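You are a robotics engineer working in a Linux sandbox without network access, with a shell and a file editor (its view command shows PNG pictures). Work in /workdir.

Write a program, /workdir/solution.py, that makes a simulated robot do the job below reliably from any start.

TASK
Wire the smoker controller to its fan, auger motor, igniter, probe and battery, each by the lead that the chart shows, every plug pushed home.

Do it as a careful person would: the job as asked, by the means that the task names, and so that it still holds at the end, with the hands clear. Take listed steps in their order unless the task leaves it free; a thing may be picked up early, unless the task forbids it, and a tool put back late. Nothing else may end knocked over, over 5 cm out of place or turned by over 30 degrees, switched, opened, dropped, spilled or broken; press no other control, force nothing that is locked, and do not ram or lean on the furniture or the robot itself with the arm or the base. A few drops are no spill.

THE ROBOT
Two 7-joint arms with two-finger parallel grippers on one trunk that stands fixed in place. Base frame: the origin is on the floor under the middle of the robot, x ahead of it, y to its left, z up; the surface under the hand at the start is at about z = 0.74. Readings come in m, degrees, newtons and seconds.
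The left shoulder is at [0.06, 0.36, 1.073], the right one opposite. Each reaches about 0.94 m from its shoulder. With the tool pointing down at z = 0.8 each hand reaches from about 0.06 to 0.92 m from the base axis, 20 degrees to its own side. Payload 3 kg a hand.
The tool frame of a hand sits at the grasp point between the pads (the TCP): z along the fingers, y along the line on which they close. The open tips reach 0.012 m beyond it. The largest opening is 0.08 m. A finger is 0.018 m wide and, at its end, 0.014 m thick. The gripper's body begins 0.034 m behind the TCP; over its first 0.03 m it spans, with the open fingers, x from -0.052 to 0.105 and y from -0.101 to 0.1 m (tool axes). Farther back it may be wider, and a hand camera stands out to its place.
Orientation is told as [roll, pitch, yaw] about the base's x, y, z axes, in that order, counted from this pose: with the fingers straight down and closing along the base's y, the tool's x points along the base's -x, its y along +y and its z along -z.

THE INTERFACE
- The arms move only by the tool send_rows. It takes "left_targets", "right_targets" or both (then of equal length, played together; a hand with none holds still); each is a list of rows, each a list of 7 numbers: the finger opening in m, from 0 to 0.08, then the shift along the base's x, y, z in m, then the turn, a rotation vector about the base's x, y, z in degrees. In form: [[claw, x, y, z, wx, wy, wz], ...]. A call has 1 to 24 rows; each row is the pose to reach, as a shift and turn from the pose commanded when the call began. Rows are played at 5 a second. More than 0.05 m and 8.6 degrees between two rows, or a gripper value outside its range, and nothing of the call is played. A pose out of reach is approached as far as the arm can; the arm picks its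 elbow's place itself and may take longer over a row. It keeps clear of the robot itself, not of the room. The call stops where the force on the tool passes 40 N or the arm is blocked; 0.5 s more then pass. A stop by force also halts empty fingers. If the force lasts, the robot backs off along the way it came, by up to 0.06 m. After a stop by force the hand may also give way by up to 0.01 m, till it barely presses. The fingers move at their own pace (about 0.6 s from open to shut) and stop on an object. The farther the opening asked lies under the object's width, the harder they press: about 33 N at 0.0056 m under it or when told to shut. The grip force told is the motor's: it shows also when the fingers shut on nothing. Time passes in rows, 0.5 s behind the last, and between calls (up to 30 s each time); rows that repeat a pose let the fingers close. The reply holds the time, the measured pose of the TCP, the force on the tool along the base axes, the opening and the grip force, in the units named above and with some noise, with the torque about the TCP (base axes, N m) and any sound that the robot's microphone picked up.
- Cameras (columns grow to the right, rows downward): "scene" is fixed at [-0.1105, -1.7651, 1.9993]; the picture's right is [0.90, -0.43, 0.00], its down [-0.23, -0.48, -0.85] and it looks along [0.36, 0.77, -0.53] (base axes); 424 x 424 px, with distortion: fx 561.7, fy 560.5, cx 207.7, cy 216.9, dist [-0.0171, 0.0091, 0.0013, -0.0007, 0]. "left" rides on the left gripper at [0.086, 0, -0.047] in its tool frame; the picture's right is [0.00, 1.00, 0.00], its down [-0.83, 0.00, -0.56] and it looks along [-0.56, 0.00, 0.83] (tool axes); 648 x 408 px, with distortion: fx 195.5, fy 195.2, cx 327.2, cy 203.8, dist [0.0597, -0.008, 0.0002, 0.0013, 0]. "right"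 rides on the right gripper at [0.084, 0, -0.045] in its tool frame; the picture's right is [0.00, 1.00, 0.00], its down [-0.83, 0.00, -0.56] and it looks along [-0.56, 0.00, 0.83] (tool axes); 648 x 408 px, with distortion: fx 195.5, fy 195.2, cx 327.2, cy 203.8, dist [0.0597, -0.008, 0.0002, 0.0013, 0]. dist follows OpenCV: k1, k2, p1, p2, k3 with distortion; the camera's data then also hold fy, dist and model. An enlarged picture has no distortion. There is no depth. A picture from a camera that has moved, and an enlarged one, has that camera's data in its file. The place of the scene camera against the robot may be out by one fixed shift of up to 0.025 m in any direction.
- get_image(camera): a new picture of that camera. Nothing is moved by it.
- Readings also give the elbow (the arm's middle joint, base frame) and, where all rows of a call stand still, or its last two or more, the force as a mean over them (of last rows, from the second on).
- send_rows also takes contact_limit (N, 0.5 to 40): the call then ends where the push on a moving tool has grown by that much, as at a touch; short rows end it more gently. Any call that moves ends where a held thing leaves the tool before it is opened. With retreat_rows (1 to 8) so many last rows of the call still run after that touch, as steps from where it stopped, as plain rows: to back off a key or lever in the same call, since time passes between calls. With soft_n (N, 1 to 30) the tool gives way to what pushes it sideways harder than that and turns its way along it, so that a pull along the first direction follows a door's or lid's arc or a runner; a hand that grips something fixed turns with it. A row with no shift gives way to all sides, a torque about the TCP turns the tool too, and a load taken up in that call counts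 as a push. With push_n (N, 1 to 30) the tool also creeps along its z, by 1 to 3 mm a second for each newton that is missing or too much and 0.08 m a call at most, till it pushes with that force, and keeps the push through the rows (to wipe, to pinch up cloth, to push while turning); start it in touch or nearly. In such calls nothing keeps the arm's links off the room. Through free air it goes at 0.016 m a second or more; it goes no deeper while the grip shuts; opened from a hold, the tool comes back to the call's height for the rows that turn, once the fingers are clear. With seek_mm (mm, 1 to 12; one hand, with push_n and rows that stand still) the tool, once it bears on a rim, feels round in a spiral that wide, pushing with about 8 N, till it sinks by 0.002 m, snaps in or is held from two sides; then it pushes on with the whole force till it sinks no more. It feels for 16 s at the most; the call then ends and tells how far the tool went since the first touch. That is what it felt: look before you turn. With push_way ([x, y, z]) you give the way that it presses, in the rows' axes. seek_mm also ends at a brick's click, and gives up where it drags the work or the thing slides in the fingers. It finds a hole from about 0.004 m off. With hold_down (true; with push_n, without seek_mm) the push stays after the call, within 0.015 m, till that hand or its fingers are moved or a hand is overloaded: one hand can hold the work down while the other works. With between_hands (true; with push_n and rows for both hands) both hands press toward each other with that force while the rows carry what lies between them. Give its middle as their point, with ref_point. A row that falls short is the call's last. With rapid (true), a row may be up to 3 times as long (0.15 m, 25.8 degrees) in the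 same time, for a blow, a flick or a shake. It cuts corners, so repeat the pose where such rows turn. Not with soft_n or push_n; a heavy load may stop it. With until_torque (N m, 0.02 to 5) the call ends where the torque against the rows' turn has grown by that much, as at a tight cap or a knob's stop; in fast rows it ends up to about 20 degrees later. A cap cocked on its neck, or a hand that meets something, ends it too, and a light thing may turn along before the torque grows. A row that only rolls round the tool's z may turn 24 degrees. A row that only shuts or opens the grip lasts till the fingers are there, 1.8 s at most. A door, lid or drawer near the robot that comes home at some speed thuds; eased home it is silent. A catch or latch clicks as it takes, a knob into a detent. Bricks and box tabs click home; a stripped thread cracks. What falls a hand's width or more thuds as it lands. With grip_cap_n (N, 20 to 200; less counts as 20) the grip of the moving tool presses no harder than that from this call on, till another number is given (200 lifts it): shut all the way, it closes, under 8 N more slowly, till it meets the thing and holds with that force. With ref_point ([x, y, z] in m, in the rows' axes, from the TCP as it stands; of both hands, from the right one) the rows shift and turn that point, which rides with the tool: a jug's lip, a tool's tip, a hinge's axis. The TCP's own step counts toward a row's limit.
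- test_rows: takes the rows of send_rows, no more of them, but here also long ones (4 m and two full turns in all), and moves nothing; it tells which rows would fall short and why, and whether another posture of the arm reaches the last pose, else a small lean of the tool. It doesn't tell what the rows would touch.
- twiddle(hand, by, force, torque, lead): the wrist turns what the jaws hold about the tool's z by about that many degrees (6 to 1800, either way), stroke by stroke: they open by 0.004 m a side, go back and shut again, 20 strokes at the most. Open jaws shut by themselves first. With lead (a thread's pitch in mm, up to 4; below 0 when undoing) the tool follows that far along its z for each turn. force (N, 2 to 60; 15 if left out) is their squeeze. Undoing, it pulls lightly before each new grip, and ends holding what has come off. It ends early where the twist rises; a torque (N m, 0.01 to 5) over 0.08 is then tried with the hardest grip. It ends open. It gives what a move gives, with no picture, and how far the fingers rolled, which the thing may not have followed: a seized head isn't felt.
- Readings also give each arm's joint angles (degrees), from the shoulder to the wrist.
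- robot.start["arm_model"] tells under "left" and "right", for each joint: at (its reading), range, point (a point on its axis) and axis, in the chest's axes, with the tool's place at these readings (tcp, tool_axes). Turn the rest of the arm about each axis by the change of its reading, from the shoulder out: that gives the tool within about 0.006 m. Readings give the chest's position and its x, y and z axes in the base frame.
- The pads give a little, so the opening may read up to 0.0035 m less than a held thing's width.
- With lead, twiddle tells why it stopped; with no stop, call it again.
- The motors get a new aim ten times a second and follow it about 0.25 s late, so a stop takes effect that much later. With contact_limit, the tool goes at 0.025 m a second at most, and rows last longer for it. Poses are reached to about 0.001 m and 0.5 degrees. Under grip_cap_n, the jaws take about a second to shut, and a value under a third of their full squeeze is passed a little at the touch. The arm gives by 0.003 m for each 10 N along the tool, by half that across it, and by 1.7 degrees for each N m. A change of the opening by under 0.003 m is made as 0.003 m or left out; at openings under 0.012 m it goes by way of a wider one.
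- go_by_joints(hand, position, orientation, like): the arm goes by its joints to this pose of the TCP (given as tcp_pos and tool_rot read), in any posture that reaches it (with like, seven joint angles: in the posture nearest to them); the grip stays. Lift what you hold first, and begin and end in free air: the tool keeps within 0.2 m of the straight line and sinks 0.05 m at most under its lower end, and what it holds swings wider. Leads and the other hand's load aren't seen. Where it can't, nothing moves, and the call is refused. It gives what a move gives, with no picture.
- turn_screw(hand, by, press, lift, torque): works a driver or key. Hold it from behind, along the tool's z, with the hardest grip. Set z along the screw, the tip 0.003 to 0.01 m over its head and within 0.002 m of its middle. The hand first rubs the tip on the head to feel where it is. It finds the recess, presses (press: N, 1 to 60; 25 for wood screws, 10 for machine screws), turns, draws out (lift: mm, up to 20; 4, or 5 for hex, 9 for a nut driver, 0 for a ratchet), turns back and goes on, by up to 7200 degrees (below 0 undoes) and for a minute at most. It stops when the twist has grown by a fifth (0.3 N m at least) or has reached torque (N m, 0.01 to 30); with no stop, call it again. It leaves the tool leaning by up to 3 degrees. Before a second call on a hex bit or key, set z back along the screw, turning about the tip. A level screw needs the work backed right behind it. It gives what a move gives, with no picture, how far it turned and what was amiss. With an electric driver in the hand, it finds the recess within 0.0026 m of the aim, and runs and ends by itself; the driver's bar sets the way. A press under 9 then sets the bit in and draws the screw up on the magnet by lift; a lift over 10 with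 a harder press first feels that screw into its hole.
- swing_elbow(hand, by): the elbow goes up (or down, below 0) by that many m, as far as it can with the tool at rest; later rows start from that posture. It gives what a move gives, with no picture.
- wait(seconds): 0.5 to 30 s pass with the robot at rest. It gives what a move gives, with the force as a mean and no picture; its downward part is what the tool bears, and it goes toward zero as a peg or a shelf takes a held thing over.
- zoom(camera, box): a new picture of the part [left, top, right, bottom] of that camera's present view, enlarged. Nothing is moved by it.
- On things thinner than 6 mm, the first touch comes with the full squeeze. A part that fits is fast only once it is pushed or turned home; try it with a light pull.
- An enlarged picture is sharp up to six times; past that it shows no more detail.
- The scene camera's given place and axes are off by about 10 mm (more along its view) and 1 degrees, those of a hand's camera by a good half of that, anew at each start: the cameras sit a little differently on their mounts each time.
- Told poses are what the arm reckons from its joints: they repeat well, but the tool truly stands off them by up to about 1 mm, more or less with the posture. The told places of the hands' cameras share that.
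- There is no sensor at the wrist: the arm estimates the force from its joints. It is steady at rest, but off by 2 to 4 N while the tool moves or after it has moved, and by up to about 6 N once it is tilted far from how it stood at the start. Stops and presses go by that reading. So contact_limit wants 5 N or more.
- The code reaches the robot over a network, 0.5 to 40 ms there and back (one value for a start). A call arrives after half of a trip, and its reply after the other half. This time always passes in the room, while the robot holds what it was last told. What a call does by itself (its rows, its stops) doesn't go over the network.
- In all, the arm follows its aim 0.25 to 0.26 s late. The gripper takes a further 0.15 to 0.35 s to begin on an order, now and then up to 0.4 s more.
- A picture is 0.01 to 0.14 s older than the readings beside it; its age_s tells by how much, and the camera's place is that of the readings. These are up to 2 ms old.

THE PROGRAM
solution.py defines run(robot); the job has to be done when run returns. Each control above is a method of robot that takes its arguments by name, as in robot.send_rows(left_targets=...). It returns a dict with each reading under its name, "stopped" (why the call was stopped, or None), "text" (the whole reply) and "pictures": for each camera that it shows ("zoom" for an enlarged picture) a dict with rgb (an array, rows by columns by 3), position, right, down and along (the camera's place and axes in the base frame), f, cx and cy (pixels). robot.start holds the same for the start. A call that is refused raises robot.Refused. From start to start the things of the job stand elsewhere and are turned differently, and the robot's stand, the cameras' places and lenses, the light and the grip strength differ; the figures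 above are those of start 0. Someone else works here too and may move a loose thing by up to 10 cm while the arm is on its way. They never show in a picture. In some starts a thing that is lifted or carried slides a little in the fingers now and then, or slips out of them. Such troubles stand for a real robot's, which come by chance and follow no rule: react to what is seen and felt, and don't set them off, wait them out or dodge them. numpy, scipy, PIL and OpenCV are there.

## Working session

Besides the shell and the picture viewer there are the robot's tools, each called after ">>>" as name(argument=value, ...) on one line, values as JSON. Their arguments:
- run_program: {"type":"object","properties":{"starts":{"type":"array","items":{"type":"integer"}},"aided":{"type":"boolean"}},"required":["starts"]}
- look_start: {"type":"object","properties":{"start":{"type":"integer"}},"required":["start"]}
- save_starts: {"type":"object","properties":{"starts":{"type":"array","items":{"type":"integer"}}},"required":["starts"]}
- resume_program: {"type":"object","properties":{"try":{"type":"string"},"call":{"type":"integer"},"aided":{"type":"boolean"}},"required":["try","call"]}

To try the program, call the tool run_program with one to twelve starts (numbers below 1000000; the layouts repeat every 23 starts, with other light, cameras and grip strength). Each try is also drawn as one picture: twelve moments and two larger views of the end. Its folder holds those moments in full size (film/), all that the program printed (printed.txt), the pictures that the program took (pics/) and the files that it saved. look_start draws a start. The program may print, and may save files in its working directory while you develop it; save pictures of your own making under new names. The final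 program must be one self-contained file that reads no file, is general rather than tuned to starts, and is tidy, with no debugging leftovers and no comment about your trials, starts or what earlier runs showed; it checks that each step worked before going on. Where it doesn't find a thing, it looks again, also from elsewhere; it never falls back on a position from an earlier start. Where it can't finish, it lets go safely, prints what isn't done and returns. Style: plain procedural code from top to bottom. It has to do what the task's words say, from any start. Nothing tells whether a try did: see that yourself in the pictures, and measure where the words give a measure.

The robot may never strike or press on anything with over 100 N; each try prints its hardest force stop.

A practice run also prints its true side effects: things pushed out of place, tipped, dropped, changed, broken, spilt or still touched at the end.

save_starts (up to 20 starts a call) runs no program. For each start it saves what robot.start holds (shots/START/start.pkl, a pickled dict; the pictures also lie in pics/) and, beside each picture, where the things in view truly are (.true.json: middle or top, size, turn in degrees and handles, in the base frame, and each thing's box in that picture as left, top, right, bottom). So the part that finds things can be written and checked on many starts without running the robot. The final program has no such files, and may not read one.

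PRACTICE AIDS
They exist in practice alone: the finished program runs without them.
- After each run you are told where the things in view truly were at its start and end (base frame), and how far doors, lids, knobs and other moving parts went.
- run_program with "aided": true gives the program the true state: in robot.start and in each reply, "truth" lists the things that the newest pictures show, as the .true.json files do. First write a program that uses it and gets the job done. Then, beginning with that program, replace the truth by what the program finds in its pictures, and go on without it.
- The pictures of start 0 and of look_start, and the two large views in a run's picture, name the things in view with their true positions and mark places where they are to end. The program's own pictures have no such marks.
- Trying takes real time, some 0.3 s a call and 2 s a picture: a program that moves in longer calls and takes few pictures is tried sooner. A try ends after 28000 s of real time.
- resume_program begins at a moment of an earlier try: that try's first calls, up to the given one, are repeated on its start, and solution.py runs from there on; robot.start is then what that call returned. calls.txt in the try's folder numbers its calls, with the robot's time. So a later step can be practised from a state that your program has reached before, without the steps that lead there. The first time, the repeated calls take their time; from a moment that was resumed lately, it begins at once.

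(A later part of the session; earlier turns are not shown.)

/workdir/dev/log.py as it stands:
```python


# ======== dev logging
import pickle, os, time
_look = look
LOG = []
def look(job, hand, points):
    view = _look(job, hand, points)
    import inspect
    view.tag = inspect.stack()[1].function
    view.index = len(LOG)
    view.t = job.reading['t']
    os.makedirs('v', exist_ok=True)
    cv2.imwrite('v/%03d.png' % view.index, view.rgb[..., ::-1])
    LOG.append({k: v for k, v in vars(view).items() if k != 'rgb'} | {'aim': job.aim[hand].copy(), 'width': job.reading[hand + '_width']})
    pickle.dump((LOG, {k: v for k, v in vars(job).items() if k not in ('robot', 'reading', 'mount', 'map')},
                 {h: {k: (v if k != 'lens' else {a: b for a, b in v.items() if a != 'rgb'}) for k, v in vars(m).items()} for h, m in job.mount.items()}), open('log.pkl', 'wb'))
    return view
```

```bash
cd /workdir && cat dev/trace.py dev/brief.py dev/mk.sh; for n in 161 162 163 164 167 170 171 174 176 177 182 183; do echo "== $n"; python3 dev/brief.py 030_start$n | grep -o "p17.*" | cut -c1-200 | head -30; done
```

```text
# ======== dev tracing
import io, builtins, inspect
np.set_printoptions(precision=3, suppress=True, linewidth=200)
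NAMES = ['orange', 'red', 'purple', 'green', 'white']
_out = open('trace.txt', 'w', buffering=1)
_print = builtins.print
def print(*a):
    _print(*a, file=_out)
    if a and str(a[0]).startswith(('All', 'Not')): _print(*a)
def _pp(job, p):
    o, l, u = panel_place(job, p[:3]); return '(%.3f %+.3f h%.0f)' % (o, l, p[3])
NCALL = [0]
class _R:
    def __init__(s, r): s._r = r; s.start = r.start; s.Refused = r.Refused
    def __getattr__(s, n):
        f = getattr(s._r, n)
        def g(**k):
            NCALL[0] += 1
            r = f(**k)
            h = [l for l in r['text'].splitlines() if l.startswith('heard') and 'snap' not in l or 'short' in l]
            st = r.get('stopped') or ''
            if (st and 'it sank and bears' not in st) or h: print('   !! #%d t%.0f' % (NCALL[0], r.get('t', 0)), st[:160], [x[:170] for x in h])
            return r
        return g
_run = run
def run(robot):
    return _run(_R(robot))
_move = move
def move(job, paths, *a, **k):
    ok = _move(job, paths, *a, **k)
    if not ok: print('   move failed', inspect.stack()[1].function, {h: np.round((job.aim[h] - p[-1]) * [1000, 1000, 1000, 1, 1, 1]) for h, p in paths.items()})
    return ok
_map = map_table
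def map_table(job, views):
    scene = _map(job, views)
    print('SURVEY #%d v%d t%.0f lead %s home %s' % (NCALL[0], views[0].index, job.reading['t'], NAMES[job.lead], sorted(job.home)),
          ' '.join(NAMES[p.lead][0] + _pp(job, np.r_[p.middle, p.heading]) for ps in scene.plugs for p in ps))
    return scene
_take = take
def take(job, scene, g, aim):
    print(' take', inspect.stack()[2].function, NAMES[g.lead], g.hand, 'body' if hasattr(g, 'socket') else 'cable s=%.2f o=%.3f' % (2 * LEG - g.hang, g.opening), _pp(job, g.pose), 'cost %.2f' % g.cost, '#%d v%d' % (NCALL[0], len(LOG)))
    if hasattr(g, 'goal'): print('   place', _pp(job, np.r_[g.goal[:3], g.pointing]), 'hand %.0f' % g.goal[3])
    m = _take(job, scene, g, aim)
    if not m: print('   -> None')
    return m
_sf = set_fingers
def set_fingers(job, hand, o):
    was = job.opening[hand]; w = _sf(job, hand, o)
    if o == 0: print('   shut w=%.4f z=%.1f F' % (w, (measured_pose(job, hand)[2] - job.table - TOUCH) * 1000), force_on(job, hand), 'open %.3f' % was, 'q', np.round(job.reading[hand + '_joint angles']).astype(int).tolist())
    return w
_pg = plugging_grip
def plugging_grip(job, scene):
    g = _pg(job, scene); print('   direct %.2f' % (g.cost if g else np.inf)); return g
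_pi = plug_in
def plug_in(job, scene, g):
    print('   plug_in socket', g.socket, '#%d v%d' % (NCALL[0], len(LOG))); return _pi(job, scene, g)
_ss = sight_socket
_S = [None]
def sight_socket(job, g):
    h = _S[0] = _ss(job, g)
    if h is not None: print('   ring', np.round((h - socket_pose(job, g.socket, 0))[:3] * 1000, 1))
    return h
_press = press
def press(job, hand, force, *a, **k):
    t = job.reading['t']; s = _press(job, hand, force, *a, **k)
    print('   push %s%.0f %.1f %.1f %.1f lean %.0f dt %.0f' % ('S' if 'seek_mm' in k else 'p', force, *((job.aim[hand] - _S[0])[:3] * 1000), job.aim[hand][4], job.reading['t'] - t), 'snap' if s else '', 'F%.0f' % force_on(job, hand)[0])
    return s
_rk = rake
def rake(job, scene, lie):
    n = NCALL[0]; r = _rk(job, scene, lie)
    print('   RAKE', NAMES[lie.lead], r, _pp(job, job.tried[-1]) if r else '', '#%d' % n); return r
_un = unplug
def unplug(job, scene, s):
    print('   UNPLUG', s, '#%d' % NCALL[0]); return _un(job, scene, s)
_cs = check_sockets
def check_sockets(job):
    _cs(job); print('   CHECK', sorted(job.home), 't%.0f' % job.reading['t'])
_uw = unwind
def unwind(job, hand, goal):
    q, t = np.round(job.reading[hand + '_joint angles']), job.reading['t']; _uw(job, hand, goal)
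    print('   UNWIND', hand[0], q.astype(int).tolist(), '->', np.round(job.reading[hand + '_joint angles']).astype(int).tolist(), 'dt %.1f' % (job.reading['t'] - t), np.round(job.aim[hand] - goal, 3))
_so = shake_off
def shake_off(job, hand):
    print('   SHAKE', hand[0], '#%d v%d' % (NCALL[0], len(LOG))); return _so(job, hand)
# compact trace: brief.py RUN [first survey] [last]
import sys,re
L=open('/workdir/runs/%s/trace.txt'%sys.argv[1]).read().splitlines()
a=int(sys.argv[2]) if len(sys.argv)>2 else 0; b=int(sys.argv[3]) if len(sys.argv)>3 else 999
n=-1; out=''
for l in L:
    if l.startswith('SURVEY'):
        n+=1
        if a<=n<=b: out+='\n%d %s %s:'%(n,l.split()[1],l.split()[5][0])
        continue
    if not a<=n<=b: continue
    w=l.split()
    if w[0]=='direct': out+=' d'+w[1]
    elif w[0]=='take': out+=' | %s %s %s %s c%s'%(w[1][:4],w[2][0],w[3][0].upper(),('body' if w[4]=='body' else w[5]),w[w.index('cost')+1])
    elif w[0]=='shut': out+=(' %s %s'%(w[1],w[2]) if abs(float(w[2][2:]))>1.5 or not(0.002<float(w[1][2:])<0.0032 or 0.011<float(w[1][2:])<0.0126) else '')
    elif w[0]=='plug_in': out+=' ->%s %s'%(w[2],w[4])
    elif w[0]=='push': out+=' %s(%s%s)%s%s'%(w[1],w[2],' %s %s'%(w[3],w[4]) if max(abs(float(w[3])),abs(float(w[4])))>1.5 else '',' %ss'%w[8] if int(w[8])>6 else '','!' if 'snap' in l else '') if w[1]!='p5' else ''
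    elif w[0]=='!!':
        m=re.search(r'at (\d+) N',l); out+=' !!%s %s'%(w[1],m.group(1)+'N' if m else ' '.join(w[3:])[:90])
    elif w[0] in('place','ring'): pass
    elif w[0]=='UNWIND': out+=' U'+w[1]
    else: out+=' '+' '.join(w)[:70]
print(out)
#!/bin/bash
# usage: mk.sh [experiment file]  -> solution.py with dev logging
cd /workdir
if [ -n "$1" ]; then cat src/[a-y]_*.py dev/log.py $1 > solution.py; else cat src/[a-z]_*.py dev/log.py dev/trace.py > solution.py; fi
python3 -m py_compile solution.py && echo built
== 161
p17(1.4)! p22(1.5)
p17(-2.1) p-7(-22.4) S9(-1.7 0.7 -3.8) 18s p17(-1.5 0.5 -3.8) p-7(-21.4 2.3 -3.9)
p17(-2.0) p-7(-22.1) S9(-1.3 -0.2 3.1) 18s p17(-1.2 -0.2 3.2) p-7(-21.8 -2.0 5.0)
p17(-1.8) p-7(-22.4) S9(-3.0 1.3 -2.8) 7s p17(-2.3 1.1 -2.5) p-7(-24.7 1.3 -2.9)
p17(-1.7) p-7(-22.7) S9(-1.5 -0.3 2.2) 18s p17(-1.5 -0.4 2.2) p-7(-23.2 -7.6 3.8)
p17(-0.9) p-7(-11.3) S9(-1.9) 9s p17(-1.2) p-7(-12.6 -0.3 -2.1)
p17(-0.6) p-7(-12.0) S9(-1.6) 12s p17(-0.9) p-7(-12.0 -0.8 -2.2)
p17(-2.9) p-7(-24.9) S9(-3.1 -0.1 -1.9) 10s p17(-2.2 0.0 -2.0) p-7(-19.9 -0.5 -2.5)
p17(-5.3) p-7(-16.3) S9(-0.2 -1.9 1.4) 12s p17(2.2) p-7(1.1 -1.8 1.7) p22(3.0)! p22(3.3)
p17(1.6)! p22(1.6)
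p17(-3.1) p-7(-20.5) S9(-2.7) 18s p17(-2.0) p-7(-3.0) p22(-1.4) p3(-1.4) move failed push_in {'left': array([ 1., -5., 2., -0., 0., 0.])} w=0.0015 z=42.5
p17(-5.3) p-7(-23.2) S9(-4.7) 17s p17(-4.6 -0.7 1.6) p-7(-23.2 -1.6 2.0)
p17(-2.2) p-7(-20.7) S9(-2.2) 18s p17(-1.7) p-7(-18.6 -0.9 2.0)
p17(-1.3) p-7(-19.1) S9(-1.7) 10s p17(-0.3) p-7(-14.4)
p17(-9.0) p-7(-29.6) S9(-8.4) 17s p17(-8.2 0.4 1.6) p-7(-8.7 0.2 3.5) p22(-7.7 -0.2 3.8) p3(-7.8 -0.1 3.6) w=0.0057 z=41.0 p27(-20.1 -2.5 0.3) p30(-16.4 -1.5 -3.4)! p29(-16.4 -1.4 -3.4) !!#659 54N mov
p17(2.4)! p22(2.9)
p17(-1.2) p-7(-12.9) S9(-1.9) 11s p17(-0.7) p-7(-10.5)
p17(-0.8) p-7(-21.9) S9(-1.0 1.6 -2.6) 8s p17(-0.6 1.3 -2.4) p-7(-22.8 1.6 -3.0)
p17(-3.5) p-7(-16.2) S9(-5.2 -2.0 -0.3) 7s p17(-3.4) p-7(-16.7 -2.5 -0.4)
p17(-3.4) p-7(-24.8) S9(-3.2) 12s p17(-2.9) p-7(-25.0)
p17(-2.1) p-7(-12.1) S9(-1.4 -1.8 1.1) 11s p17(-0.5 -1.6 1.0) p-7(-10.1 -1.6 0.3)
p17(-0.7 0.4 -1.7) p-7(-22.6) S9(-0.9 1.3 -2.0) 8s p17(-0.5 0.9 -2.0) p-7(-19.4 1.3 -1.8)
p17(-1.9) p-7(-23.0) S9(-1.6) 15s p17(-1.3) p-7(-23.9)
p17(0.3) p-7(-9.5) S9(-1.2 -1.9 -0.5) 7s p17(0.4 -1.6 -0.4) p-7(-8.3 -2.1 -0.8)
p17(-1.5) p-7(-23.8) S9(-1.0) 14s p17(-0.8) p-7(-20.0)
p17(-7.8) p-7(-20.0) S9(-3.6) 12s p17(-2.7) p-7(-12.7)
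p17(-2.6) p-7(-24.3) S9(-2.6) 12s p17(0.6) p-7(-0.8) p22(2.4)! p22(2.4)
p17(-9.4) p-7(-20.6) S9(-3.3 -0.9 1.9) p17(-0.0 -1.0 1.9)! p22(-0.0 -1.0 1.9)
p17(-6.3) p-7(-16.8) S9(-2.8 -1.6 0.6) 10s p17(1.2 -1.7 0.8)! p22(2.0 -1.6 0.9)
p17(-6.0) p-7(-19.8) S9(-0.5 -1.1 1.6) p17(3.2 -0.9 2.0)! p22(3.2 -0.9 2.0)
== 162
p17(1.6)! p22(1.8) Ul
p17(-3.2) p-7(-24.5) S9(-2.6 -2.1 -1.7) 10s p17(-1.6 -2.0 -2.4) p-7(-15.5 -2.8 -1.8)
p17(-1.8) p-7(-21.1) S9(-2.2 -1.8 -1.5) 10s p17(-1.5 -1.6 -1.5) p-7(-20.2 -2.1 -1.3)
p17(-2.4) p-7(-21.1) S9(-2.2 -0.6 -3.0) 10s p17(-1.5 -0.6 -3.0) p-7(-19.9 0.1 -3.5)
p17(-2.7) p-7(-24.1) S9(-2.5 -1.3 1.7) 11s p17(-1.6 -1.3 1.8) p-7(-21.3 -2.1 1.9)
p17(-3.2) p-7(-26.6) S9(-2.5 -1.7 -2.9) 11s p17(-2.1 -1.8 -2.9) p-7(-21.0 -2.0 -2.4)
p17(-6.1 -0.7 -1.7) p-7(-26.1) S9(-3.9 -0.3 2.4) 17s p17(-3.6 -0.6 2.4) p-7(-10.4 0.9 4.0)
p17(-1.6) p-7(-21.6) S9(-1.3) 10s p17(-0.8 -1.2 -1.8) p-7(-20.5)
p17(-2.4) p-7(-24.8) S9(-1.7 -1.8 -1.2) 13s p17(-1.0 -1.7 -1.0) p-7(-22.1 -2.2 -1.3)
p17(-1.4) p-7(-22.6) S9(-0.8) 18s p17(-0.7) p-7(-20.3 -0.6 2.8)
p17(-1.7) p-7(-20.9) S9(-2.0 -1.6 0.6) 13s p17(-1.1 -1.7 0.8) p-7(-19.7)
p17(-0.2) p-7(-17.3) S9(-0.2) 18s p17(-0.1) p-7(-0.9 -1.0 6.4) p22(-0.5 -1.2 6.9) p3(-0.6 -1.2 6.8) w=0.0065 z=43.0 p27(-14.8 -2.5 -1.0)! p26(-14.8 -2.4 -1.0)
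p17(1.4)! p22(1.8)
p17(-3.9) p-7(-10.5) S9(-2.8 -0.1 2.5) 17s p17(-2.7 -0.3 2.6) p-7(-3.4 -0.4 4.6) p22(-2.7 -0.9 4.6) p3(-2.8 -0.9 4.5) w=0.0051 z=43.5 p27(-16.7 -1.6 0.3)! p25(-16.7)
p17(1.5)! p22(1.6)
p17(-1.5) p-7(-25.1) S9(-0.5 -2.7 1.2) 18s p17(-0.4 -2.7 1.2) p-7(-21.3 -11.1 5.8)
p17(2.5) p-7(-1.1) S9(1.1) 18s p17(4.8)! p22(4.9) move failed rise {'right': array([ 4., -5., 3., -0., 0., 0.])}
p17(-0.5) p-7(-21.1) S9(0.0 -1.8 -0.6) 9s p17(0.3 -2.0 -0.7) p-7(-23.8 -2.4 -0.6)
p17(0.6) p-7(-11.4) S9(1.2 0.6 7.3) 18s p17(1.3 0.5 7.4) p-7(-0.8 0.2 7.9) p22(1.4 0.6 8.3) p3(1.3 0.6 8.1) move failed push_in {'right': array([ 3., -4., 1., -0., 0., 0.])} w=0.0058 z=39.8 p27(-14.4 
p17(-2.6) p-7(-25.5) S9(-2.2 -1.6 0.9) 11s p17(-0.8 -1.8 0.7) p-7(-17.9 -1.9 0.6)
p17(0.4) p-7(-1.9) p22(3.2)! p22(3.2)
p17(1.7)! p22(1.9)
p17(0.8) p-7(-9.7) S9(0.8) 13s p17(4.9)! p22(6.2)
p17(4.0)! p22(4.1) CHECK [0, 1, 2, 3, 4, 5, 6, 7, 8, 9] t1793 All five leads are plugged in at both ends.
== 163
p17(4.4)! p22(4.4)
p17(-0.6) p-7(-14.5) S9(-0.1) 18s p17(0.2) p-7(-17.5 -7.9 -0.4)
p17(-0.8) p-7(-12.5) S9(-0.8) 18s p17(0.9) p-7(-0.2) p22(3.6)! p22(3.6) move failed rise {'left': array([ 2., -4., -0., -0., 0., 0.])}
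p17(-1.5) p-7(-14.9) S9(-1.5) 18s p17(-1.1 -1.7 0.3) p-7(-16.2 -10.4 1.9)
p17(0.7) p-7(-0.3) p22(3.6)! p23(3.6)
p17(0.1) p-7(-13.2) S9(-0.7) 8s p17(2.6) p-7(1.4) p22(4.3)! p24(4.3)
p17(3.7)! p22(3.8)
p17(2.7)! p22(2.9)
p17(0.5) p-7(-14.1) S9(0.2 0.7 1.9) 12s p17(1.0 0.6 1.6) p-7(-9.7)
p17(0.9) p-7(-13.0) S9(0.9 0.2 2.1) 11s p17(1.2 -0.0 2.2) p-7(-18.0 -0.1 1.8)
p17(0.8) p-7(-19.5) S9(0.9 1.0 1.8) 7s p17(0.9 1.2 1.9) p-7(-13.5)
p17(-1.7) p-7(-17.0) S9(-0.6 0.2 7.8) 18s p17(-0.5 0.2 7.9) p-7(-0.8 0.2 7.6) p22(0.1 0.8 8.0) p3(0.0 0.7 7.7) w=0.0040 z=39.5 p27(-20.9) p30(-20.4 3.1 -1.6) move failed plug_in {'right': array([10., 
p17(-0.9) p-7(-12.8) S9(-1.6 1.6 0.6) 8s p17(-0.4) p-7(-6.4 1.8 0.6)
p17(-5.2) p-7(-23.3) S9(-1.6 1.7 -2.6) 18s p17(-1.3 1.7 -2.5) p-7(-2.5 1.4 -2.3) p22(2.7 1.3 -2.0)! p23(2.8 1.3 -1.9)
p17(2.3)! p22(2.3)
p17(4.0)! p22(4.1)
p17(1.3) p-7(-1.9) S9(0.2 0.7 3.5) 18s p17(0.3 0.6 3.4) p-7(-0.2 -0.7 3.2) p22(3.8 0.3 2.3)! p22(3.8 0.4 2.3) move failed rise {'right': array([ 3., -10., -1., -1., 0., -0.])} CHECK [0, 1, 2, 3, 4, 5,
== 164
p17(-1.4 -0.0 -1.9) p-7(-17.1) S9(-0.5 -0.8 3.8) 18s p17(-0.3 -0.8 4.0) p-7(-0.6 -0.6 4.1) p22(0.2 -0.5 4.2) p3(0.1 -0.4 4.0) w=0.0055 z=42.9 p27(-19.9 -3.8 -0.6) p30(-16.3 -2.3 -2.4)! p30(-16.3 -2.3 
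p17(1.7 -0.1 -2.1)! p22(1.8 -0.1 -2.1)
p17(-0.8 -0.1 -1.8) p-7(-14.1) S9(-1.0) 11s p17(3.4)! p22(3.4)
p17(0.3 -0.6 -2.0) p-7(-1.8 -0.2 -1.7) p22(2.0 -0.2 -1.7)! p22(2.1 -0.2 -1.7)
p17(2.4)! p22(2.4)
p17(1.4 -0.2 -1.9)! p22(2.2 -0.3 -2.0)
p17(2.8)! p22(2.9)
p17(0.5 1.7 0.5) p-7(-3.3) !!#353 40N S9(-4.2 0.7 -3.5) p17(-3.4 1.3 -3.8) p-7(-20.5 0.7 -3.2)
p17(2.0 1.7 0.6)! p22(2.3 1.7 0.7)
p17(2.1)! p22(2.1)
p17(4.3)! p22(4.4) CHECK [0, 1, 2, 3, 4, 5, 6, 7, 8, 9] t776 All five leads are plugged in at both ends.
== 167
p17(3.0)! p22(3.1)
p17(4.1)! p22(4.1)
p17(1.2) p-7(1.0) p22(5.3)! p22(6.1)
p17(1.4)! p22(3.1)
p17(2.2) p-7(1.8) !!#262 43N p22(4.0)! p22(4.3)
p17(3.8)! p22(3.9)
p17(2.8)! p22(4.2)
p17(5.2)! p22(5.3)
p17(2.3) p-7(-14.9) S9(2.2 -0.7 2.5) 18s p17(4.8 -0.4 2.2)! p22(5.1 -0.3 2.2)
p17(4.5)! p22(4.6) CHECK [0, 1, 2, 3, 4, 5, 6, 7, 8, 9] t720 All five leads are plugged in at both ends.
== 170
p17(2.7)! p22(2.9)
p17(2.2)! p22(2.3)
p17(-0.7)! p22(-0.6)
p17(2.2)! p22(2.2)
p17(1.7) p-7(0.6) p22(4.0)! p22(4.0)
p17(3.0)! p22(3.1)
p17(-2.8) p-7(-19.6) S9(0.2) 11s p17(1.1) p-7(-13.7)
p17(-4.4) p-7(-24.4) S9(0.1 -0.4 5.5) 18s p17(0.1 -0.4 5.5) p-7(-0.2 -0.5 6.7) p22(0.9 0.0 7.0) p3(0.8 -0.1 6.8) w=0.0057 z=39.1 p27(-17.4 1.8 -2.5) p30(-14.1 -0.1 -3.7)! p30(-14.1 -0.1 -3.6) move fai
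p17(-4.2) p-7(-20.0) S9(1.2 -0.7 3.3) 18s p17(1.6 -0.5 3.3) p-7(-16.2 -1.5 4.3)
p17(-2.8) p-7(-20.3) S9(1.5 -1.1 2.2) 13s p17(4.3 -0.7 2.1)! p22(5.3 -0.3 2.0)
p17(3.7)! p22(3.8)
p17(2.0) p-7(-9.8) S9(1.9 -1.4 2.1) 11s p17(2.7 -1.2 2.3) p-7(-16.6 -0.7 1.6)
p17(-1.2) p-7(-19.4) S9(-1.9) 7s p17(-0.6) p-7(-18.8)
p17(-0.2) p-7(-18.1) S9(0.2 0.3 5.1) 18s p17(0.6 0.7 6.0) p-7(-15.6 4.2 11.4)
p17(0.9) p-7(-15.0) S9(1.1) 8s p17(1.6) p-7(-11.9)
p17(4.2)! p22(4.2)
p17(-3.3) p-7(-25.7) S9(0.5 -0.8 5.8) 18s p17(1.3 -0.9 5.4) p-7(-11.9 -5.1 4.0)
p17(-4.7) p-7(-19.4) S9(-2.8 0.4 3.7) 17s p17(-2.6 0.1 4.1) p-7(-17.0 -0.9 6.8)
p17(-3.7) p-7(-28.5) S9(0.7 -1.7 0.8) 14s p17(0.9) p-7(-14.6)
p17(-0.9) p-7(-1.9) p22(2.0)! p23(2.0) CHECK [0, 1, 2, 3, 4, 5, 6, 7, 8, 9] t1379 All five leads are plugged in at both ends.
== 171
p17(0.4) p-7(-1.1) p22(4.2)! p24(4.2)
p17(1.6) p-7(0.8) p22(3.9)! p23(4.0)
p17(1.8)! p22(1.9)
p17(2.2)! p22(2.3)
p17(2.1)! p22(2.1)
p17(3.6)! p22(3.6)
p17(-2.3) p-7(-26.2) S9(-1.6) 8s p17(2.6)! p22(2.6)
p17(2.3)! p22(2.4)
p17(3.0)! p22(3.1)
p17(3.8)! p22(3.8) CHECK [0, 1, 2, 3, 4, 5, 6, 7, 8, 9] t902 All five leads are plugged in at both ends.
== 174
p17(1.9)! p22(2.7)
p17(-1.6) p-7(-18.6) S9(-2.0 -1.1 -2.4) 12s p17(1.7 -1.1 -2.5)! p22(2.0 -1.1 -2.5)
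p17(1.7 1.6 0.5)! p22(1.8 1.7 0.6)
p17(0.9)! p22(0.9)
p17(0.7)! p22(1.7 1.6 0.2)
p17(1.1)! p22(1.1)
p17(0.5) p-7(-3.7) S9(-2.0 0.8 1.6) 10s p17(2.5)! p22(2.5)
p17(-4.2) p-7(-24.8) S9(-3.4 0.0 6.4) 17s p17(-2.3 0.9 6.1) p-7(-21.5 -1.8 4.9)
p17(-1.0) p-7(-17.7) S9(-1.3) 10s p17(-0.8) p-7(-21.5)
p17(-6.4 1.8 0.3) p-7(-26.8) S9(-5.0 0.3 5.2) 17s p17(-4.4 0.3 5.4) p-7(-24.8 -3.9 3.7)
p17(-1.4) p-7(-2.8) p22(0.8)! p22(0.8)
p17(-3.4 1.6 0.0) p-7(-24.0) S9(-3.5 0.7 4.5) 10s p17(-2.7 1.2 4.6) p-7(-23.0 0.8 4.3)
p17(-4.4) p-7(-24.7) S9(-4.3) 10s p17(-0.1)! p22(0.7)
p17(1.1)! p22(2.4)
p17(1.7)! p22(1.7) CHECK [0, 1, 2, 3, 4, 5, 6, 7, 8, 9] t1073 All five leads are plugged in at both ends.
== 176
p17(-0.8) p-7(-2.8) p22(-0.2) p3(-0.2) w=0.0026 z=40.9
p17(-2.7) p-7(-17.1) S9(-3.2) 18s p17(-3.0 0.3 1.6) p-7(-3.1 0.5 1.7) p22(-0.0)! p22(-0.0)
p17(-3.0) p-7(-23.3) S9(-1.8) 18s p17(-1.7) p-7(-19.1 -1.7 1.0)
p17(-1.8) p-7(-19.5) S9(-1.5) 18s p17(-1.3 -1.7 1.1) p-7(-1.7 -1.8 1.3) p22(-0.4 -1.8 1.4) p3(-0.5 -1.8 1.2) move failed push_in {'left': array([ 1., -9., 1., -1., 0., -1.])} w=0.0030 z=42.4
p17(-3.3) p-7(-20.6) S9(-2.0 -0.5 1.6) 18s p17(-1.5) p-7(-2.0) p22(-1.0) p3(-1.1) w=0.0059 z=41.9 p27(-16.1 -1.8 -2.1)! p24(-16.1 -1.7 -2.0)
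p17(-0.1)! p22(1.2)
p17(-8.0) p-7(-25.5) S9(-3.2 0.5 2.8) 17s p17(-1.2 0.6 1.6)! p22(-1.0)
p17(1.3)! p22(1.4) Ul
p17(-0.6) p-7(-11.6) S9(-0.8) 8s p17(0.0) p-7(-9.4)
p17(-0.6) p-7(-19.2) S9(-1.8) 12s p17(1.4)! p22(2.1)
p17(2.9)! p22(3.0)
p17(-2.0) p-7(-10.2) S9(-1.3 -0.5 8.8) 16s p17(-1.1 -0.1 8.9) p-7(-2.3 -0.2 8.9) p22(-0.4 0.1 9.2) p3(-0.5 0.1 9.0) w=0.0053 z=39.1 p27(-18.1) p30(-13.6 0.1 -5.9)! p28(-13.6 0.2 -5.9) move failed rise
p17(0.6)! p22(0.9)
p17(3.3)! p22(3.3)
p17(-1.6) p-7(-12.6) S9(-1.7) 18s p17(-1.4) p-7(-11.4)
p17(-0.1) p-7(-2.9) S9(-1.4 1.5 4.1) 18s p17(-0.5 1.6 4.1) p-7(-3.4 1.0 5.2)
p17(-2.0) p-7(-11.3) S9(-2.2) 18s p17(-1.3) p-7(-10.4 0.8 5.3)
p17(1.9) p-7(-1.1) S9(0.6 0.1 4.0) 18s p17(0.7 -0.1 4.3) p-7(-1.2 -1.0 8.9) p22(4.9 -0.3 10.4) p3(4.8 -0.3 10.3) move failed push_in {'right': array([ 1., -7., 1., -0., 0., -0.])} w=0.0026 z=40.8
p17(1.8)! p22(1.9)
p17(-0.6) p-7(-10.6) S9(-0.4 -0.3 3.5) 18s p17(0.5 -0.2 3.4) p-7(-0.6 -0.9 6.3) p22(4.9 0.5 7.5) p3(4.8 0.4 7.4) move failed push_in {'right': array([ 2., -7., 0., -1., 0., -0.])} w=0.0059 z=38.7 p27(
== 177
p17(-1.8) p-7(-20.0) S9(-1.7 -1.7 -1.2) 18s p17(-1.3 -1.8 -1.1) p-7(-2.5 -1.9 2.5) p22(-0.6 -1.7 2.6) p3(-0.7 -1.8 2.4) w=0.0062 z=43.3 p27(-15.7 -2.2 -1.7)! p28(-15.7 -2.1 -1.8)
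p17(1.8)! p22(2.9)
p17(-4.6 1.9 0.9) p-7(-17.7) S9(-0.6 2.2 0.6) 18s p17(-0.2 2.3 0.6) p-7(-1.2 1.6 1.8) p22(0.0 2.6 2.0) p3(0.0 2.5 1.8) w=0.0059 z=41.4 p27(-16.3 2.8 -0.3)! p28(-16.3 2.8 -0.3)
p17(-0.7) p-7(-1.6) p22(1.9)! p22(1.9)
p17(-1.8) p-7(-16.0) S9(-0.5 -1.7 4.2) 18s p17(-0.4 -1.9 4.3) p-7(-2.3 -1.5 4.7) p22(0.0 -2.3 4.5) p3(-0.2 -2.2 4.2) w=0.0056 z=41.1 p27(-16.9 -2.9 -3.1)! p22(-16.9 -2.8 -3.2)
p17(-1.2 1.8 0.2) p-7(-13.6) S9(-0.7) 18s p17(2.6) p-7(1.7 1.2 3.2) p22(3.5 1.5 3.1)! p22(3.5 1.5 3.0)
p17(3.2)! p22(3.2)
p17(-0.3) p-7(-12.9) S9(1.1 1.1 6.8) 18s p17(1.6 1.2 6.5) p-7(-5.9 1.7 6.3)
p17(0.4 2.0 -0.1) p-7(-11.9) S9(1.4 0.7 8.0) 18s p17(1.5 0.7 8.0) p-7(-10.7 -0.4 6.1)
p17(1.0 1.6 0.6) p-7(-10.5) S9(-0.9 2.2 -0.8) 8s p17(-0.4 2.4 -1.3) p-7(-13.7 2.1 -0.8)
p17(-1.4) p-7(-11.8) S9(-0.3 2.4 6.4) 18s p17(-0.1 2.2 6.8) p-7(-1.6 1.7 8.6) p22(1.1 1.7 9.5) p3(0.9 1.7 9.3) w=0.0059 z=40.3 p27(-14.7 -0.3 -2.3)! p25(-14.6 -0.2 -2.3)
p17(1.8 1.9 0.9)! p22(1.8 1.9 0.9)
p17(0.6 1.8 0.9) p-7(-14.6) S9(0.9 2.0 -1.7) 18s p17(1.7 1.9 -1.7) p-7(-3.2 2.2 0.1)
p17(-0.0 1.6 0.2) p-7(-1.3 1.7 0.1) p22(4.2 1.7 0.3)! p22(4.2 1.7 0.3)
p17(1.9 1.9 0.6)! p22(2.0 2.0 0.6) CHECK [0, 1, 2, 3, 4, 5, 6, 7, 8, 9] t1472 All five leads are plugged in at both ends.
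== 182
p17(1.9)! p22(2.0)
p17(3.3)! p22(3.4)
p17(2.8)! p22(2.9)
p17(1.2)! p22(2.3)
p17(1.3 -1.6 -1.2) p-7(-19.2) S9(1.1 -1.9 -1.1) 8s p17(1.3 -1.8 -1.1) p-7(-11.8 -2.0 -1.5)
p17(3.9)! p22(4.0)
p17(-3.6) p-7(-24.1) S9(-0.1 -3.0 1.6) 12s p17(0.5 -2.7 1.7) p-7(-18.0 -3.1 1.2)
p17(0.5) p-7(-18.6) S9(0.4) 10s p17(1.6 -1.6 0.8) p-7(-15.7 -1.8 1.0)
p17(0.7 -1.7 -0.8) p-7(-17.6) S9(0.4 -1.5 -4.6) 18s p17(0.4 -1.4 -4.5) p-7(-18.2 0.8 -2.9)
p17(-2.5 -1.7 -0.7) p-7(-19.6) S9(-2.7 -1.9 2.1) 9s p17(-2.2 -1.7 2.0) p-7(-21.5 -1.6 1.4)
p17(-2.8 -1.8 -0.4) p-7(-20.8) S9(-2.8 -2.9 2.2) 18s p17(-1.8 -3.1 2.3) p-7(-3.9 -3.8 4.7) p22(2.8 -3.0 2.4)! p22(3.0 -3.0 2.1) move failed rise {'right': array([ 2., -8., 1., -1., 0., -0.])}
p17(-5.3) p-7(-28.5) S9(0.1 -2.1 3.4) 18s p17(0.4 -2.0 4.2) p-7(-16.1 -6.2 8.1)
p17(3.5)! p22(3.5)
p17(0.7 -2.0 0.6)! p22(1.5 -2.0 0.7)
p17(-4.9) p-7(-29.4) S9(-1.5 -2.7 3.8) 11s p17(-0.6 -2.0 3.7) p-7(-20.3 -3.0 3.4)
p17(-2.6) p-7(-21.8) S9(-3.2 2.8 -1.9) 8s p17(-2.3 2.2 -2.1) p-7(-18.0 2.8 -1.8) !!#617 ['heard: thud']
p17(-2.6) p-7(-23.2) S9(-2.4 2.3 1.3) 11s p17(-1.4) p-7(-20.9 2.2 0.7)
p17(0.6) p-7(-24.9) S9(3.1 -2.2 1.0) 7s p17(4.1 -2.1 1.1) p-7(-16.7 -2.4 1.2)
p17(-3.0) p-7(-20.6) S9(-2.8) 15s p17(-2.2 0.4 -1.8) p-7(-22.7)
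p17(0.3) p-7(-24.5) S9(3.4) 12s p17(4.4) p-7(-16.6)
p17(-1.4) p-7(-21.0) S9(-2.6 2.3 -0.6) 8s p17(0.7 1.8 -0.5) p-7(-9.0 2.1 -1.1)
p17(-0.2) p-7(-18.2) S9(-0.5) 13s p17(0.5) p-7(-16.6)
p17(2.7) p-7(-16.9) S9(1.9) 10s p17(2.8) p-7(-18.0)
p17(-1.7) p-7(-25.7) S9(-0.6) 18s p17(-0.5 0.6 1.8) p-7(-25.0 -0.0 4.8)
p17(0.5) p-7(-25.5) S9(1.1 0.0 1.8) 18s p17(1.7) p-7(-24.3 -1.8 2.4)
p17(-3.7 -0.4 -1.8) p-7(-27.0) S9(-3.6 -2.8 1.0) 18s p17(-3.6 -3.1 0.8) p-7(-25.2 -3.5 1.9)
p17(1.8) p-7(-24.0) S9(2.0 -1.6 2.4) 18s p17(2.0 -1.6 2.4) p-7(-24.2 -3.0 2.4)
p17(0.1) p-7(-16.2) S9(-0.3) 9s p17(0.8 0.8 -1.7) p-7(-12.6 0.9 -2.0)
p17(-5.3) p-7(-32.6) S9(-0.5) 18s p17(-0.3) p-7(-19.5 -3.2 0.7)
p17(-0.5) p-7(-21.5) S9(-0.6 1.3 -3.1) 18s p17(-0.4 1.2 -3.0) p-7(-15.7 3.5 -0.8)
== 183
p17(-1.9) p-7(-20.9) S9(-1.2) 18s p17(1.1) p-7(-0.2) p22(2.9)! p23(2.9) move failed rise {'left': array([ 1., -7., 0., -1., 0., -0.])}
p17(-0.8) p-7(-16.6) S9(-0.2 -0.7 3.9) 18s p17(0.1 -1.0 3.9) p-7(-1.4 -0.7 4.0) p22(0.5 -1.3 3.3) p3(0.4 -1.2 3.0) w=0.0054 z=42.0 p27(-16.6 -2.9 -1.0)! p25(-16.5 -2.8 -0.9)
p17(1.4) p-7(-1.7) S9(-0.4) 11s p17(3.5)! p22(3.6)
p17(4.3)! p22(4.3)
p17(-0.1) p-7(-16.8) S9(-0.4) 11s p17(3.5)! p22(3.6)
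p17(2.1)! p22(2.1)
p17(-0.9) p-7(-8.8) S9(-0.3 1.1 9.2) 17s p17(-0.2 1.1 9.3) p-7(-11.5 0.1 10.8)
p17(-2.4) p-7(-10.8) S9(-2.0 0.7 -5.2) 18s p17(-1.9 0.7 -5.2) p-7(-11.4 -1.3 -3.1)
p17(-3.0) p-7(-13.4) S9(1.0) 18s p17(1.3) p-7(-10.2 7.4 4.9)
p17(-3.7) p-7(-15.3) S9(1.3 1.0 9.3) 18s p17(1.4 1.0 9.3) p-7(-0.1 0.9 10.2) p22(2.4 1.2 10.5) p3(2.3 1.1 10.3) w=0.0054 z=39.3 p27(-18.5) p30(-14.5 0.1 -5.9)! move failed rise {'right': array([11., -
```

```bash
cd /workdir && cat dev/state.py tmp/x35_body.py; for n in 161 162 176 177 183 182; do echo "== $n"; grep -n -A9 "plug_in socket" runs/030_start$n/trace.txt | head -32 | cut -c1-150; done | head -150
```

```text
# state.py RUN -> prints python source that rebuilds the job of that run (for resume experiments)
import sys,pickle,base64,numpy as np
from types import SimpleNamespace
L,j,m=pickle.load(open('/workdir/runs/%s/log.pkl'%sys.argv[1],'rb'))
def plain(v):
    if isinstance(v,np.ndarray): return ('A',v.tolist())
    if isinstance(v,np.generic): return v.item()
    if isinstance(v,dict): return {k:plain(x) for k,x in v.items()}
    if isinstance(v,list): return [plain(x) for x in v]
    if isinstance(v,tuple): return tuple(plain(x) for x in v)
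    return v
keep=('shoulder','free','left','inward','ahead','middle','table','sockets','ports','colours')
print('_STATE=%r'%(plain(({k:j[k] for k in keep},m)),))
print('''
def _un(v):
    if isinstance(v,tuple) and len(v)==2 and isinstance(v[0],str) and v[0]=='A': return np.array(v[1])
    if isinstance(v,dict): return {k:_un(x) for k,x in v.items()}
    if isinstance(v,list): return [_un(x) for x in v]
    if isinstance(v,tuple): return tuple(_un(x) for x in v)
    return v
def restore(robot,home,lead):
    j,m=_un(_STATE)
    job=SimpleNamespace(robot=robot,reading=robot.start,heard='',aim={},home=set(home),lead=lead,failed=[],moves=[0]*5,**j)
    job.mount={h:SimpleNamespace(**v) for h,v in m.items()}
    for v in job.mount.values(): v.lens['rgb']=np.zeros((408,648,3),np.uint8)
    job.aim={h:measured_pose(job,h) for h in HANDS}
    job.opening={h:(0.0 if robot.start[h+'_gripper_force']>5 else robot.start[h+'_width']) for h in HANDS}
    return job
''')
def side(job, s):
    look(job, 'left', corners(job.sockets[s] - job.inward * 0.025, job.inward * 0.035, UP * 0.025))
def tell(job, name, home):
    print(name, 't%.1f' % job.reading['t'], np.round((measured_pose(job, 'right') - home) * [1000, 1000, 1000, 1, 1, 1], 1), force_on(job, 'right'), job.reading['right_width'], job.heard, job.reading['stopped'])
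def run(robot):
    job = restore(robot, [], 2); hand = 'right'; s = 7
    home = shifted(socket_pose(job, s, 0.0), np.array([0, 0.0003, 0.0002]))
    tell(job, 'start', home)
    move(job, {'left': [pose(on_panel(job, 0.16, 0.1, 0.1), -60, 10), pose(on_panel(job, 0.15, 0.03, 0.02), -60, 20)]}, STEADY, settle=1)
    for n in (8, 16):
        play(job, {hand: [job.aim[hand]] * 5}, push_n=n, push_way=job.inward.tolist()); tell(job, 'push %d' % n, home); side(job, s)
    load = -force_on(job, hand) @ job.inward
    play(job, {hand: [shifted(job.aim[hand], -job.inward * GIVE * (load - 3))] * 2}); job.aim[hand] = measured_pose(job, hand); tell(job, 'eased', home)
    set_fingers(job, hand, 0.02); side(job, s); tell(job, 'open', home)
    move(job, {hand: [shifted(home, -job.inward * 0.021 - UP * 0.002)]}, CREEP, settle=1); side(job, s)
    set_fingers(job, hand, 0.0); side(job, s); tell(job, 'shut', home)
    move(job, {hand: [shifted(home, -job.inward * 0.021)]}, CREEP, settle=1); side(job, s); tell(job, 'up', home)
    for n in (8, 16, 22, 27):
        play(job, {hand: [job.aim[hand]] * 5}, push_n=n, push_way=job.inward.tolist()); tell(job, 'push %d' % n, home); side(job, s)
        if 'snap' in job.heard: break
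== 161
24:   plug_in socket 5 #114 v53
25-   ring [ 0.  -0.9  0.1]
26-   push p17 1.4 0.6 -1.0 lean 24 dt 3 snap F-17
27-   push p22 1.5 0.6 -0.9 lean 23 dt 2  F-23
28-   push p5 1.4 0.6 -1.1 lean 24 dt 2  F-5
29-SURVEY #128 v54 t190 lead orange home [5] o(0.216 +0.276 h-93) r(0.112 -0.362 h-126) p(0.055 -0.439 h-77) p(0.098 -0.443 h-74) g(0.093 -0.336 h95) 
30-   direct 0.00
31- take wire orange left body (0.216 +0.287 h-93) cost 0.00 #128 v58
32-   shut w=0.0117 z=-0.8 F [-1.3 -0.5  1.4] open 0.022 q [7, 33, 5, 126, 52, 27, -130]
33:   plug_in socket 0 #134 v59
34-   ring [-0.   0.3  0.2]
35-   push p17 -2.1 0.5 -1.1 lean 24 dt 3  F-17
36-   push p-7 -22.4 0.2 -0.6 lean 24 dt 3  F-1
37-   push S9 -1.7 0.7 -3.8 lean 23 dt 18  F-11
38-   push p17 -1.5 0.5 -3.8 lean 24 dt 3  F-15
39-   push p-7 -21.4 2.3 -3.9 lean 24 dt 2  F0
40-SURVEY #155 v60 t255 lead orange home [5] o(0.192 +0.277 h-91) r(0.112 -0.361 h-126) p(0.055 -0.439 h-77) p(0.099 -0.442 h-74) g(0.093 -0.335 h95) 
41-   direct 0.30
42- take wire orange left body (0.192 +0.288 h-91) cost 0.30 #155 v64
--
44:   plug_in socket 0 #161 v65
45-   ring [-0.   0.3  0.5]
46-   push p17 -2.0 0.8 -1.3 lean 24 dt 3  F-16
47-   push p-7 -22.1 0.3 -0.4 lean 24 dt 3  F-1
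48-   push S9 -1.3 -0.2 3.1 lean 23 dt 18  F-8
49-   push p17 -1.2 -0.2 3.2 lean 23 dt 3  F-15
50-   push p-7 -21.8 -2.0 5.0 lean 23 dt 2  F-2
51-SURVEY #182 v66 t320 lead orange home [5] o(0.191 +0.281 h-88) r(0.112 -0.362 h-126) p(0.055 -0.439 h-77) p(0.099 -0.442 h-74) g(0.093 -0.336 h95) 
52-   direct 1.20
53- take wire orange left body (0.192 +0.292 h-88) cost 1.20 #182 v70
--
55:   plug_in socket 0 #188 v71
== 162
19:   plug_in socket 5 #101 v49
20-   ring [-0.  -0.6  0.5]
21-   push p17 1.6 -1.0 -0.2 lean 24 dt 3 snap F-15
22-   push p22 1.8 -1.0 -0.3 lean 23 dt 2  F-22
23-   push p5 1.7 -1.0 -0.5 lean 24 dt 2  F-4
24-   UNWIND l [37, 46, -51, 79, 30, 91, -16] -> [3, 34, -2, 81, 1, 85, 1] dt 2.8 [ 0.    -0.     0.     0.04  -0.     0.282]
25-SURVEY #117 v50 t172 lead orange home [5] o(0.223 +0.258 h-90) r(0.135 +0.017 h87) r(0.157 +0.016 h79) p(0.136 -0.407 h-106) p(0.094 -0.419 h-106) 
26-   direct 0.00
27- take wire orange left body (0.223 +0.269 h-90) cost 0.00 #117 v54
28-   shut w=0.0119 z=0.7 F [ 1.1 -3.9  5.9] open 0.022 q [-18, 32, 14, 129, 38, 27, -130]
29:   plug_in socket 0 #123 v55
30-   ring [0.  1.2 0.9]
31-   push p17 -3.2 -0.7 -0.4 lean 23 dt 3  F-16
32-   push p-7 -24.5 -0.6 0.2 lean 24 dt 2  F-1
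33-   push S9 -2.6 -2.1 -1.7 lean 24 dt 10  F0
34-   push p17 -1.6 -2.0 -2.4 lean 23 dt 3  F-14
35-   push p-7 -15.5 -2.8 -1.8 lean 24 dt 2  F1
36-SURVEY #144 v56 t229 lead orange home [5] o(0.193 +0.261 h-88) r(0.157 +0.016 h79) r(0.135 +0.017 h87) p(0.136 -0.406 h-107) p(0.094 -0.418 h-106) 
37-   direct 0.30
38- take wire orange left body (0.193 +0.272 h-88) cost 0.30 #144 v60
--
40:   plug_in socket 0 #150 v61
41-   ring [0.  0.8 1.1]
42-   push p17 -1.8 -0.5 -0.7 lean 23 dt 3  F-15
43-   push p-7 -21.1 0.4 0.1 lean 24 dt 3  F-1
44-   push S9 -2.2 -1.8 -1.5 lean 23 dt 10  F-1
45-   push p17 -1.5 -1.6 -1.5 lean 23 dt 3  F-18
46-   push p-7 -20.2 -2.1 -1.3 lean 24 dt 2  F-0
47-SURVEY #171 v62 t285 lead orange home [5] o(0.192 +0.265 h-87) r(0.157 +0.016 h79) r(0.135 +0.017 h87) p(0.136 -0.407 h-106) p(0.094 -0.419 h-106) 
48-   direct 1.20
49- take wire orange left body (0.193 +0.276 h-87) cost 1.20 #171 v66
--
== 176
24:   plug_in socket 0 #124 v55
25-   ring [ 0.   0.5 -0.8]
26-   push p17 -0.8 1.1 -0.3 lean 24 dt 3  F-16
27-   push p-7 -2.8 0.4 -0.2 lean 24 dt 2  F6
28-   push p22 -0.2 1.2 -0.5 lean 24 dt 3  F-25
29-   push p3 -0.2 1.0 -0.4 lean 24 dt 2  F-4
30-   shut w=0.0026 z=40.9 F [-1.2 -1.3  0.3] open 0.022 q [49, 66, -22, 68, 8, 30, 36]
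31-SURVEY #143 v56 t226 lead orange home [] o(0.201 +0.162 h88) o(0.042 +0.099 h41) r(0.153 +0.387 h-118) r(0.192 +0.414 h-119) p(0.125 -0.445 h-63) p
32-   direct 0.52
33- take wire orange left body (0.052 +0.094 h17) cost 0.52 #143 v60
--
35:   plug_in socket 0 #149 v61
36-   ring [0.  0.2 1.5]
37-   push p17 -2.7 -0.0 -0.5 lean 24 dt 3  F-15
38-   push p-7 -17.1 -0.4 0.6 lean 24 dt 2  F-1
39-   push S9 -3.2 0.6 1.5 lean 24 dt 18  F-10
40-   push p17 -3.0 0.3 1.6 lean 23 dt 3  F-18
41-   push p-7 -3.1 0.5 1.7 lean 24 dt 3  F7
42-   push p22 -0.0 -0.1 1.2 lean 23 dt 3 snap F-21
43-   push p22 -0.0 -0.2 1.2 lean 23 dt 2  F-24
44-   push p5 -0.0 -0.0 1.1 lean 24 dt 2  F-5
--
49:   plug_in socket 5 #175 v67
50-   ring [-0.  -2.5  0.6]
51-   push p17 -3.0 0.4 -1.2 lean 23 dt 3  F-16
52-   push p-7 -23.3 0.4 0.8 lean 24 dt 3  F-1
53-   push S9 -1.8 -0.3 -0.4 lean 24 dt 18  F-10
54-   push p17 -1.7 -0.3 -0.3 lean 23 dt 3  F-17
55-   push p-7 -19.1 -1.7 1.0 lean 24 dt 2  F-0
56-SURVEY #196 v68 t348 lead orange home [0] o(0.194 +0.161 h79) r(0.153 +0.388 h-118) r(0.192 +0.414 h-119) p(0.125 -0.445 h-63) p(0.090 -0.419 h-65)
57-   direct 0.91
58- take wire orange left body (0.197 +0.150 h79) cost 0.91 #196 v72
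== 177
22:   plug_in socket 5 #119 v55
23-   ring [-0.  -1.2  0.1]
24-   push p17 -1.8 -1.2 -0.8 lean 23 dt 3  F-17
25-   push p-7 -20.0 0.2 -0.1 lean 24 dt 3  F-2
26-   push S9 -1.7 -1.7 -1.2 lean 23 dt 18  F-7
27-   push p17 -1.3 -1.8 -1.1 lean 23 dt 3  F-17
28-   push p-7 -2.5 -1.9 2.5 lean 24 dt 2  F5
29-   push p22 -0.6 -1.7 2.6 lean 23 dt 3  F-23
30-   push p3 -0.7 -1.8 2.4 lean 24 dt 2  F-5
31-   shut w=0.0062 z=43.3 F [-1.7  2.1 -2.9] open 0.022 q [8, 43, -7, 108, 38, 6, -34]
--
39:   plug_in socket 0 #150 v61
40-   ring [0.  0.7 0.6]
41-   push p17 1.8 -1.2 -0.5 lean 24 dt 3 snap F-14
42-   push p22 2.9 -1.4 -0.9 lean 23 dt 2  F-23
43-   push p5 2.8 -1.3 -1.0 lean 24 dt 2  F-6
44-SURVEY #164 v62 t281 lead red home [0, 5] r(0.200 -0.320 h92) r(0.152 -0.319 h91) p(0.086 -0.472 h-86) g(0.104 +0.438 h-81) w(0.114 -0.011 h107) w(
45-   direct 7.93
46- take advance red right cable s=0.22 o=0.020 (0.170 -0.520 h-1) cost 1.03 #164 v66
47-   place (0.173 -0.144 h90) hand -3
48-   shut w=0.0025 z=1.0 F [-1.   0.3  7. ] open 0.020 q [-14, 40, -8, 126, -55, -15, 38]
--
55:   plug_in socket 1 #190 v73
56-   ring [-0.  -3.1 -0.3]
57-   push p17 -4.6 1.9 0.9 lean 23 dt 3  F-16
58-   push p-7 -17.7 0.2 0.6 lean 24 dt 2  F2
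59-   push S9 -0.6 2.2 0.6 lean 23 dt 18  F-7
60-   push p17 -0.2 2.3 0.6 lean 23 dt 3  F-18
61-   push p-7 -1.2 1.6 1.8 lean 24 dt 3  F7
62-   push p22 0.0 2.6 2.0 lean 23 dt 3  F-25
63-   push p3 0.0 2.5 1.8 lean 24 dt 2  F-3
64-   shut w=0.0059 z=41.4 F [ 1.3 -0.3 -0.8] open 0.022 q [47, 65, -19, 66, 2, 31, 40]
== 183
20:   plug_in socket 5 #103 v49
21-   ring [ 0.   1.  -0.5]
22-   push p17 -1.9 -0.3 -0.6 lean 24 dt 3  F-17
23-   push p-7 -20.9 -0.2 -0.0 lean 24 dt 2  F-0
24-   push S9 -1.2 -1.2 -0.5 lean 24 dt 18  F-8
25-   push p17 1.1 -1.4 -0.5 lean 23 dt 3  F-14
26-   push p-7 -0.2 -1.4 -0.7 lean 24 dt 2  F10
27-   push p22 2.9 -1.1 -0.5 lean 23 dt 3 snap F-23
28-   push p23 2.9 -1.1 -0.5 lean 23 dt 2  F-24
29-   push p5 2.9 -1.2 -0.6 lean 24 dt 2  F-6
--
35:   plug_in socket 0 #129 v55
36-   ring [0.  0.  0.4]
37-   push p17 -0.8 -0.1 -0.3 lean 23 dt 3  F-17
38-   push p-7 -16.6 0.7 0.4 lean 24 dt 3  F0
39-   push S9 -0.2 -0.7 3.9 lean 23 dt 18  F-12
40-   push p17 0.1 -1.0 3.9 lean 23 dt 3  F-20
```

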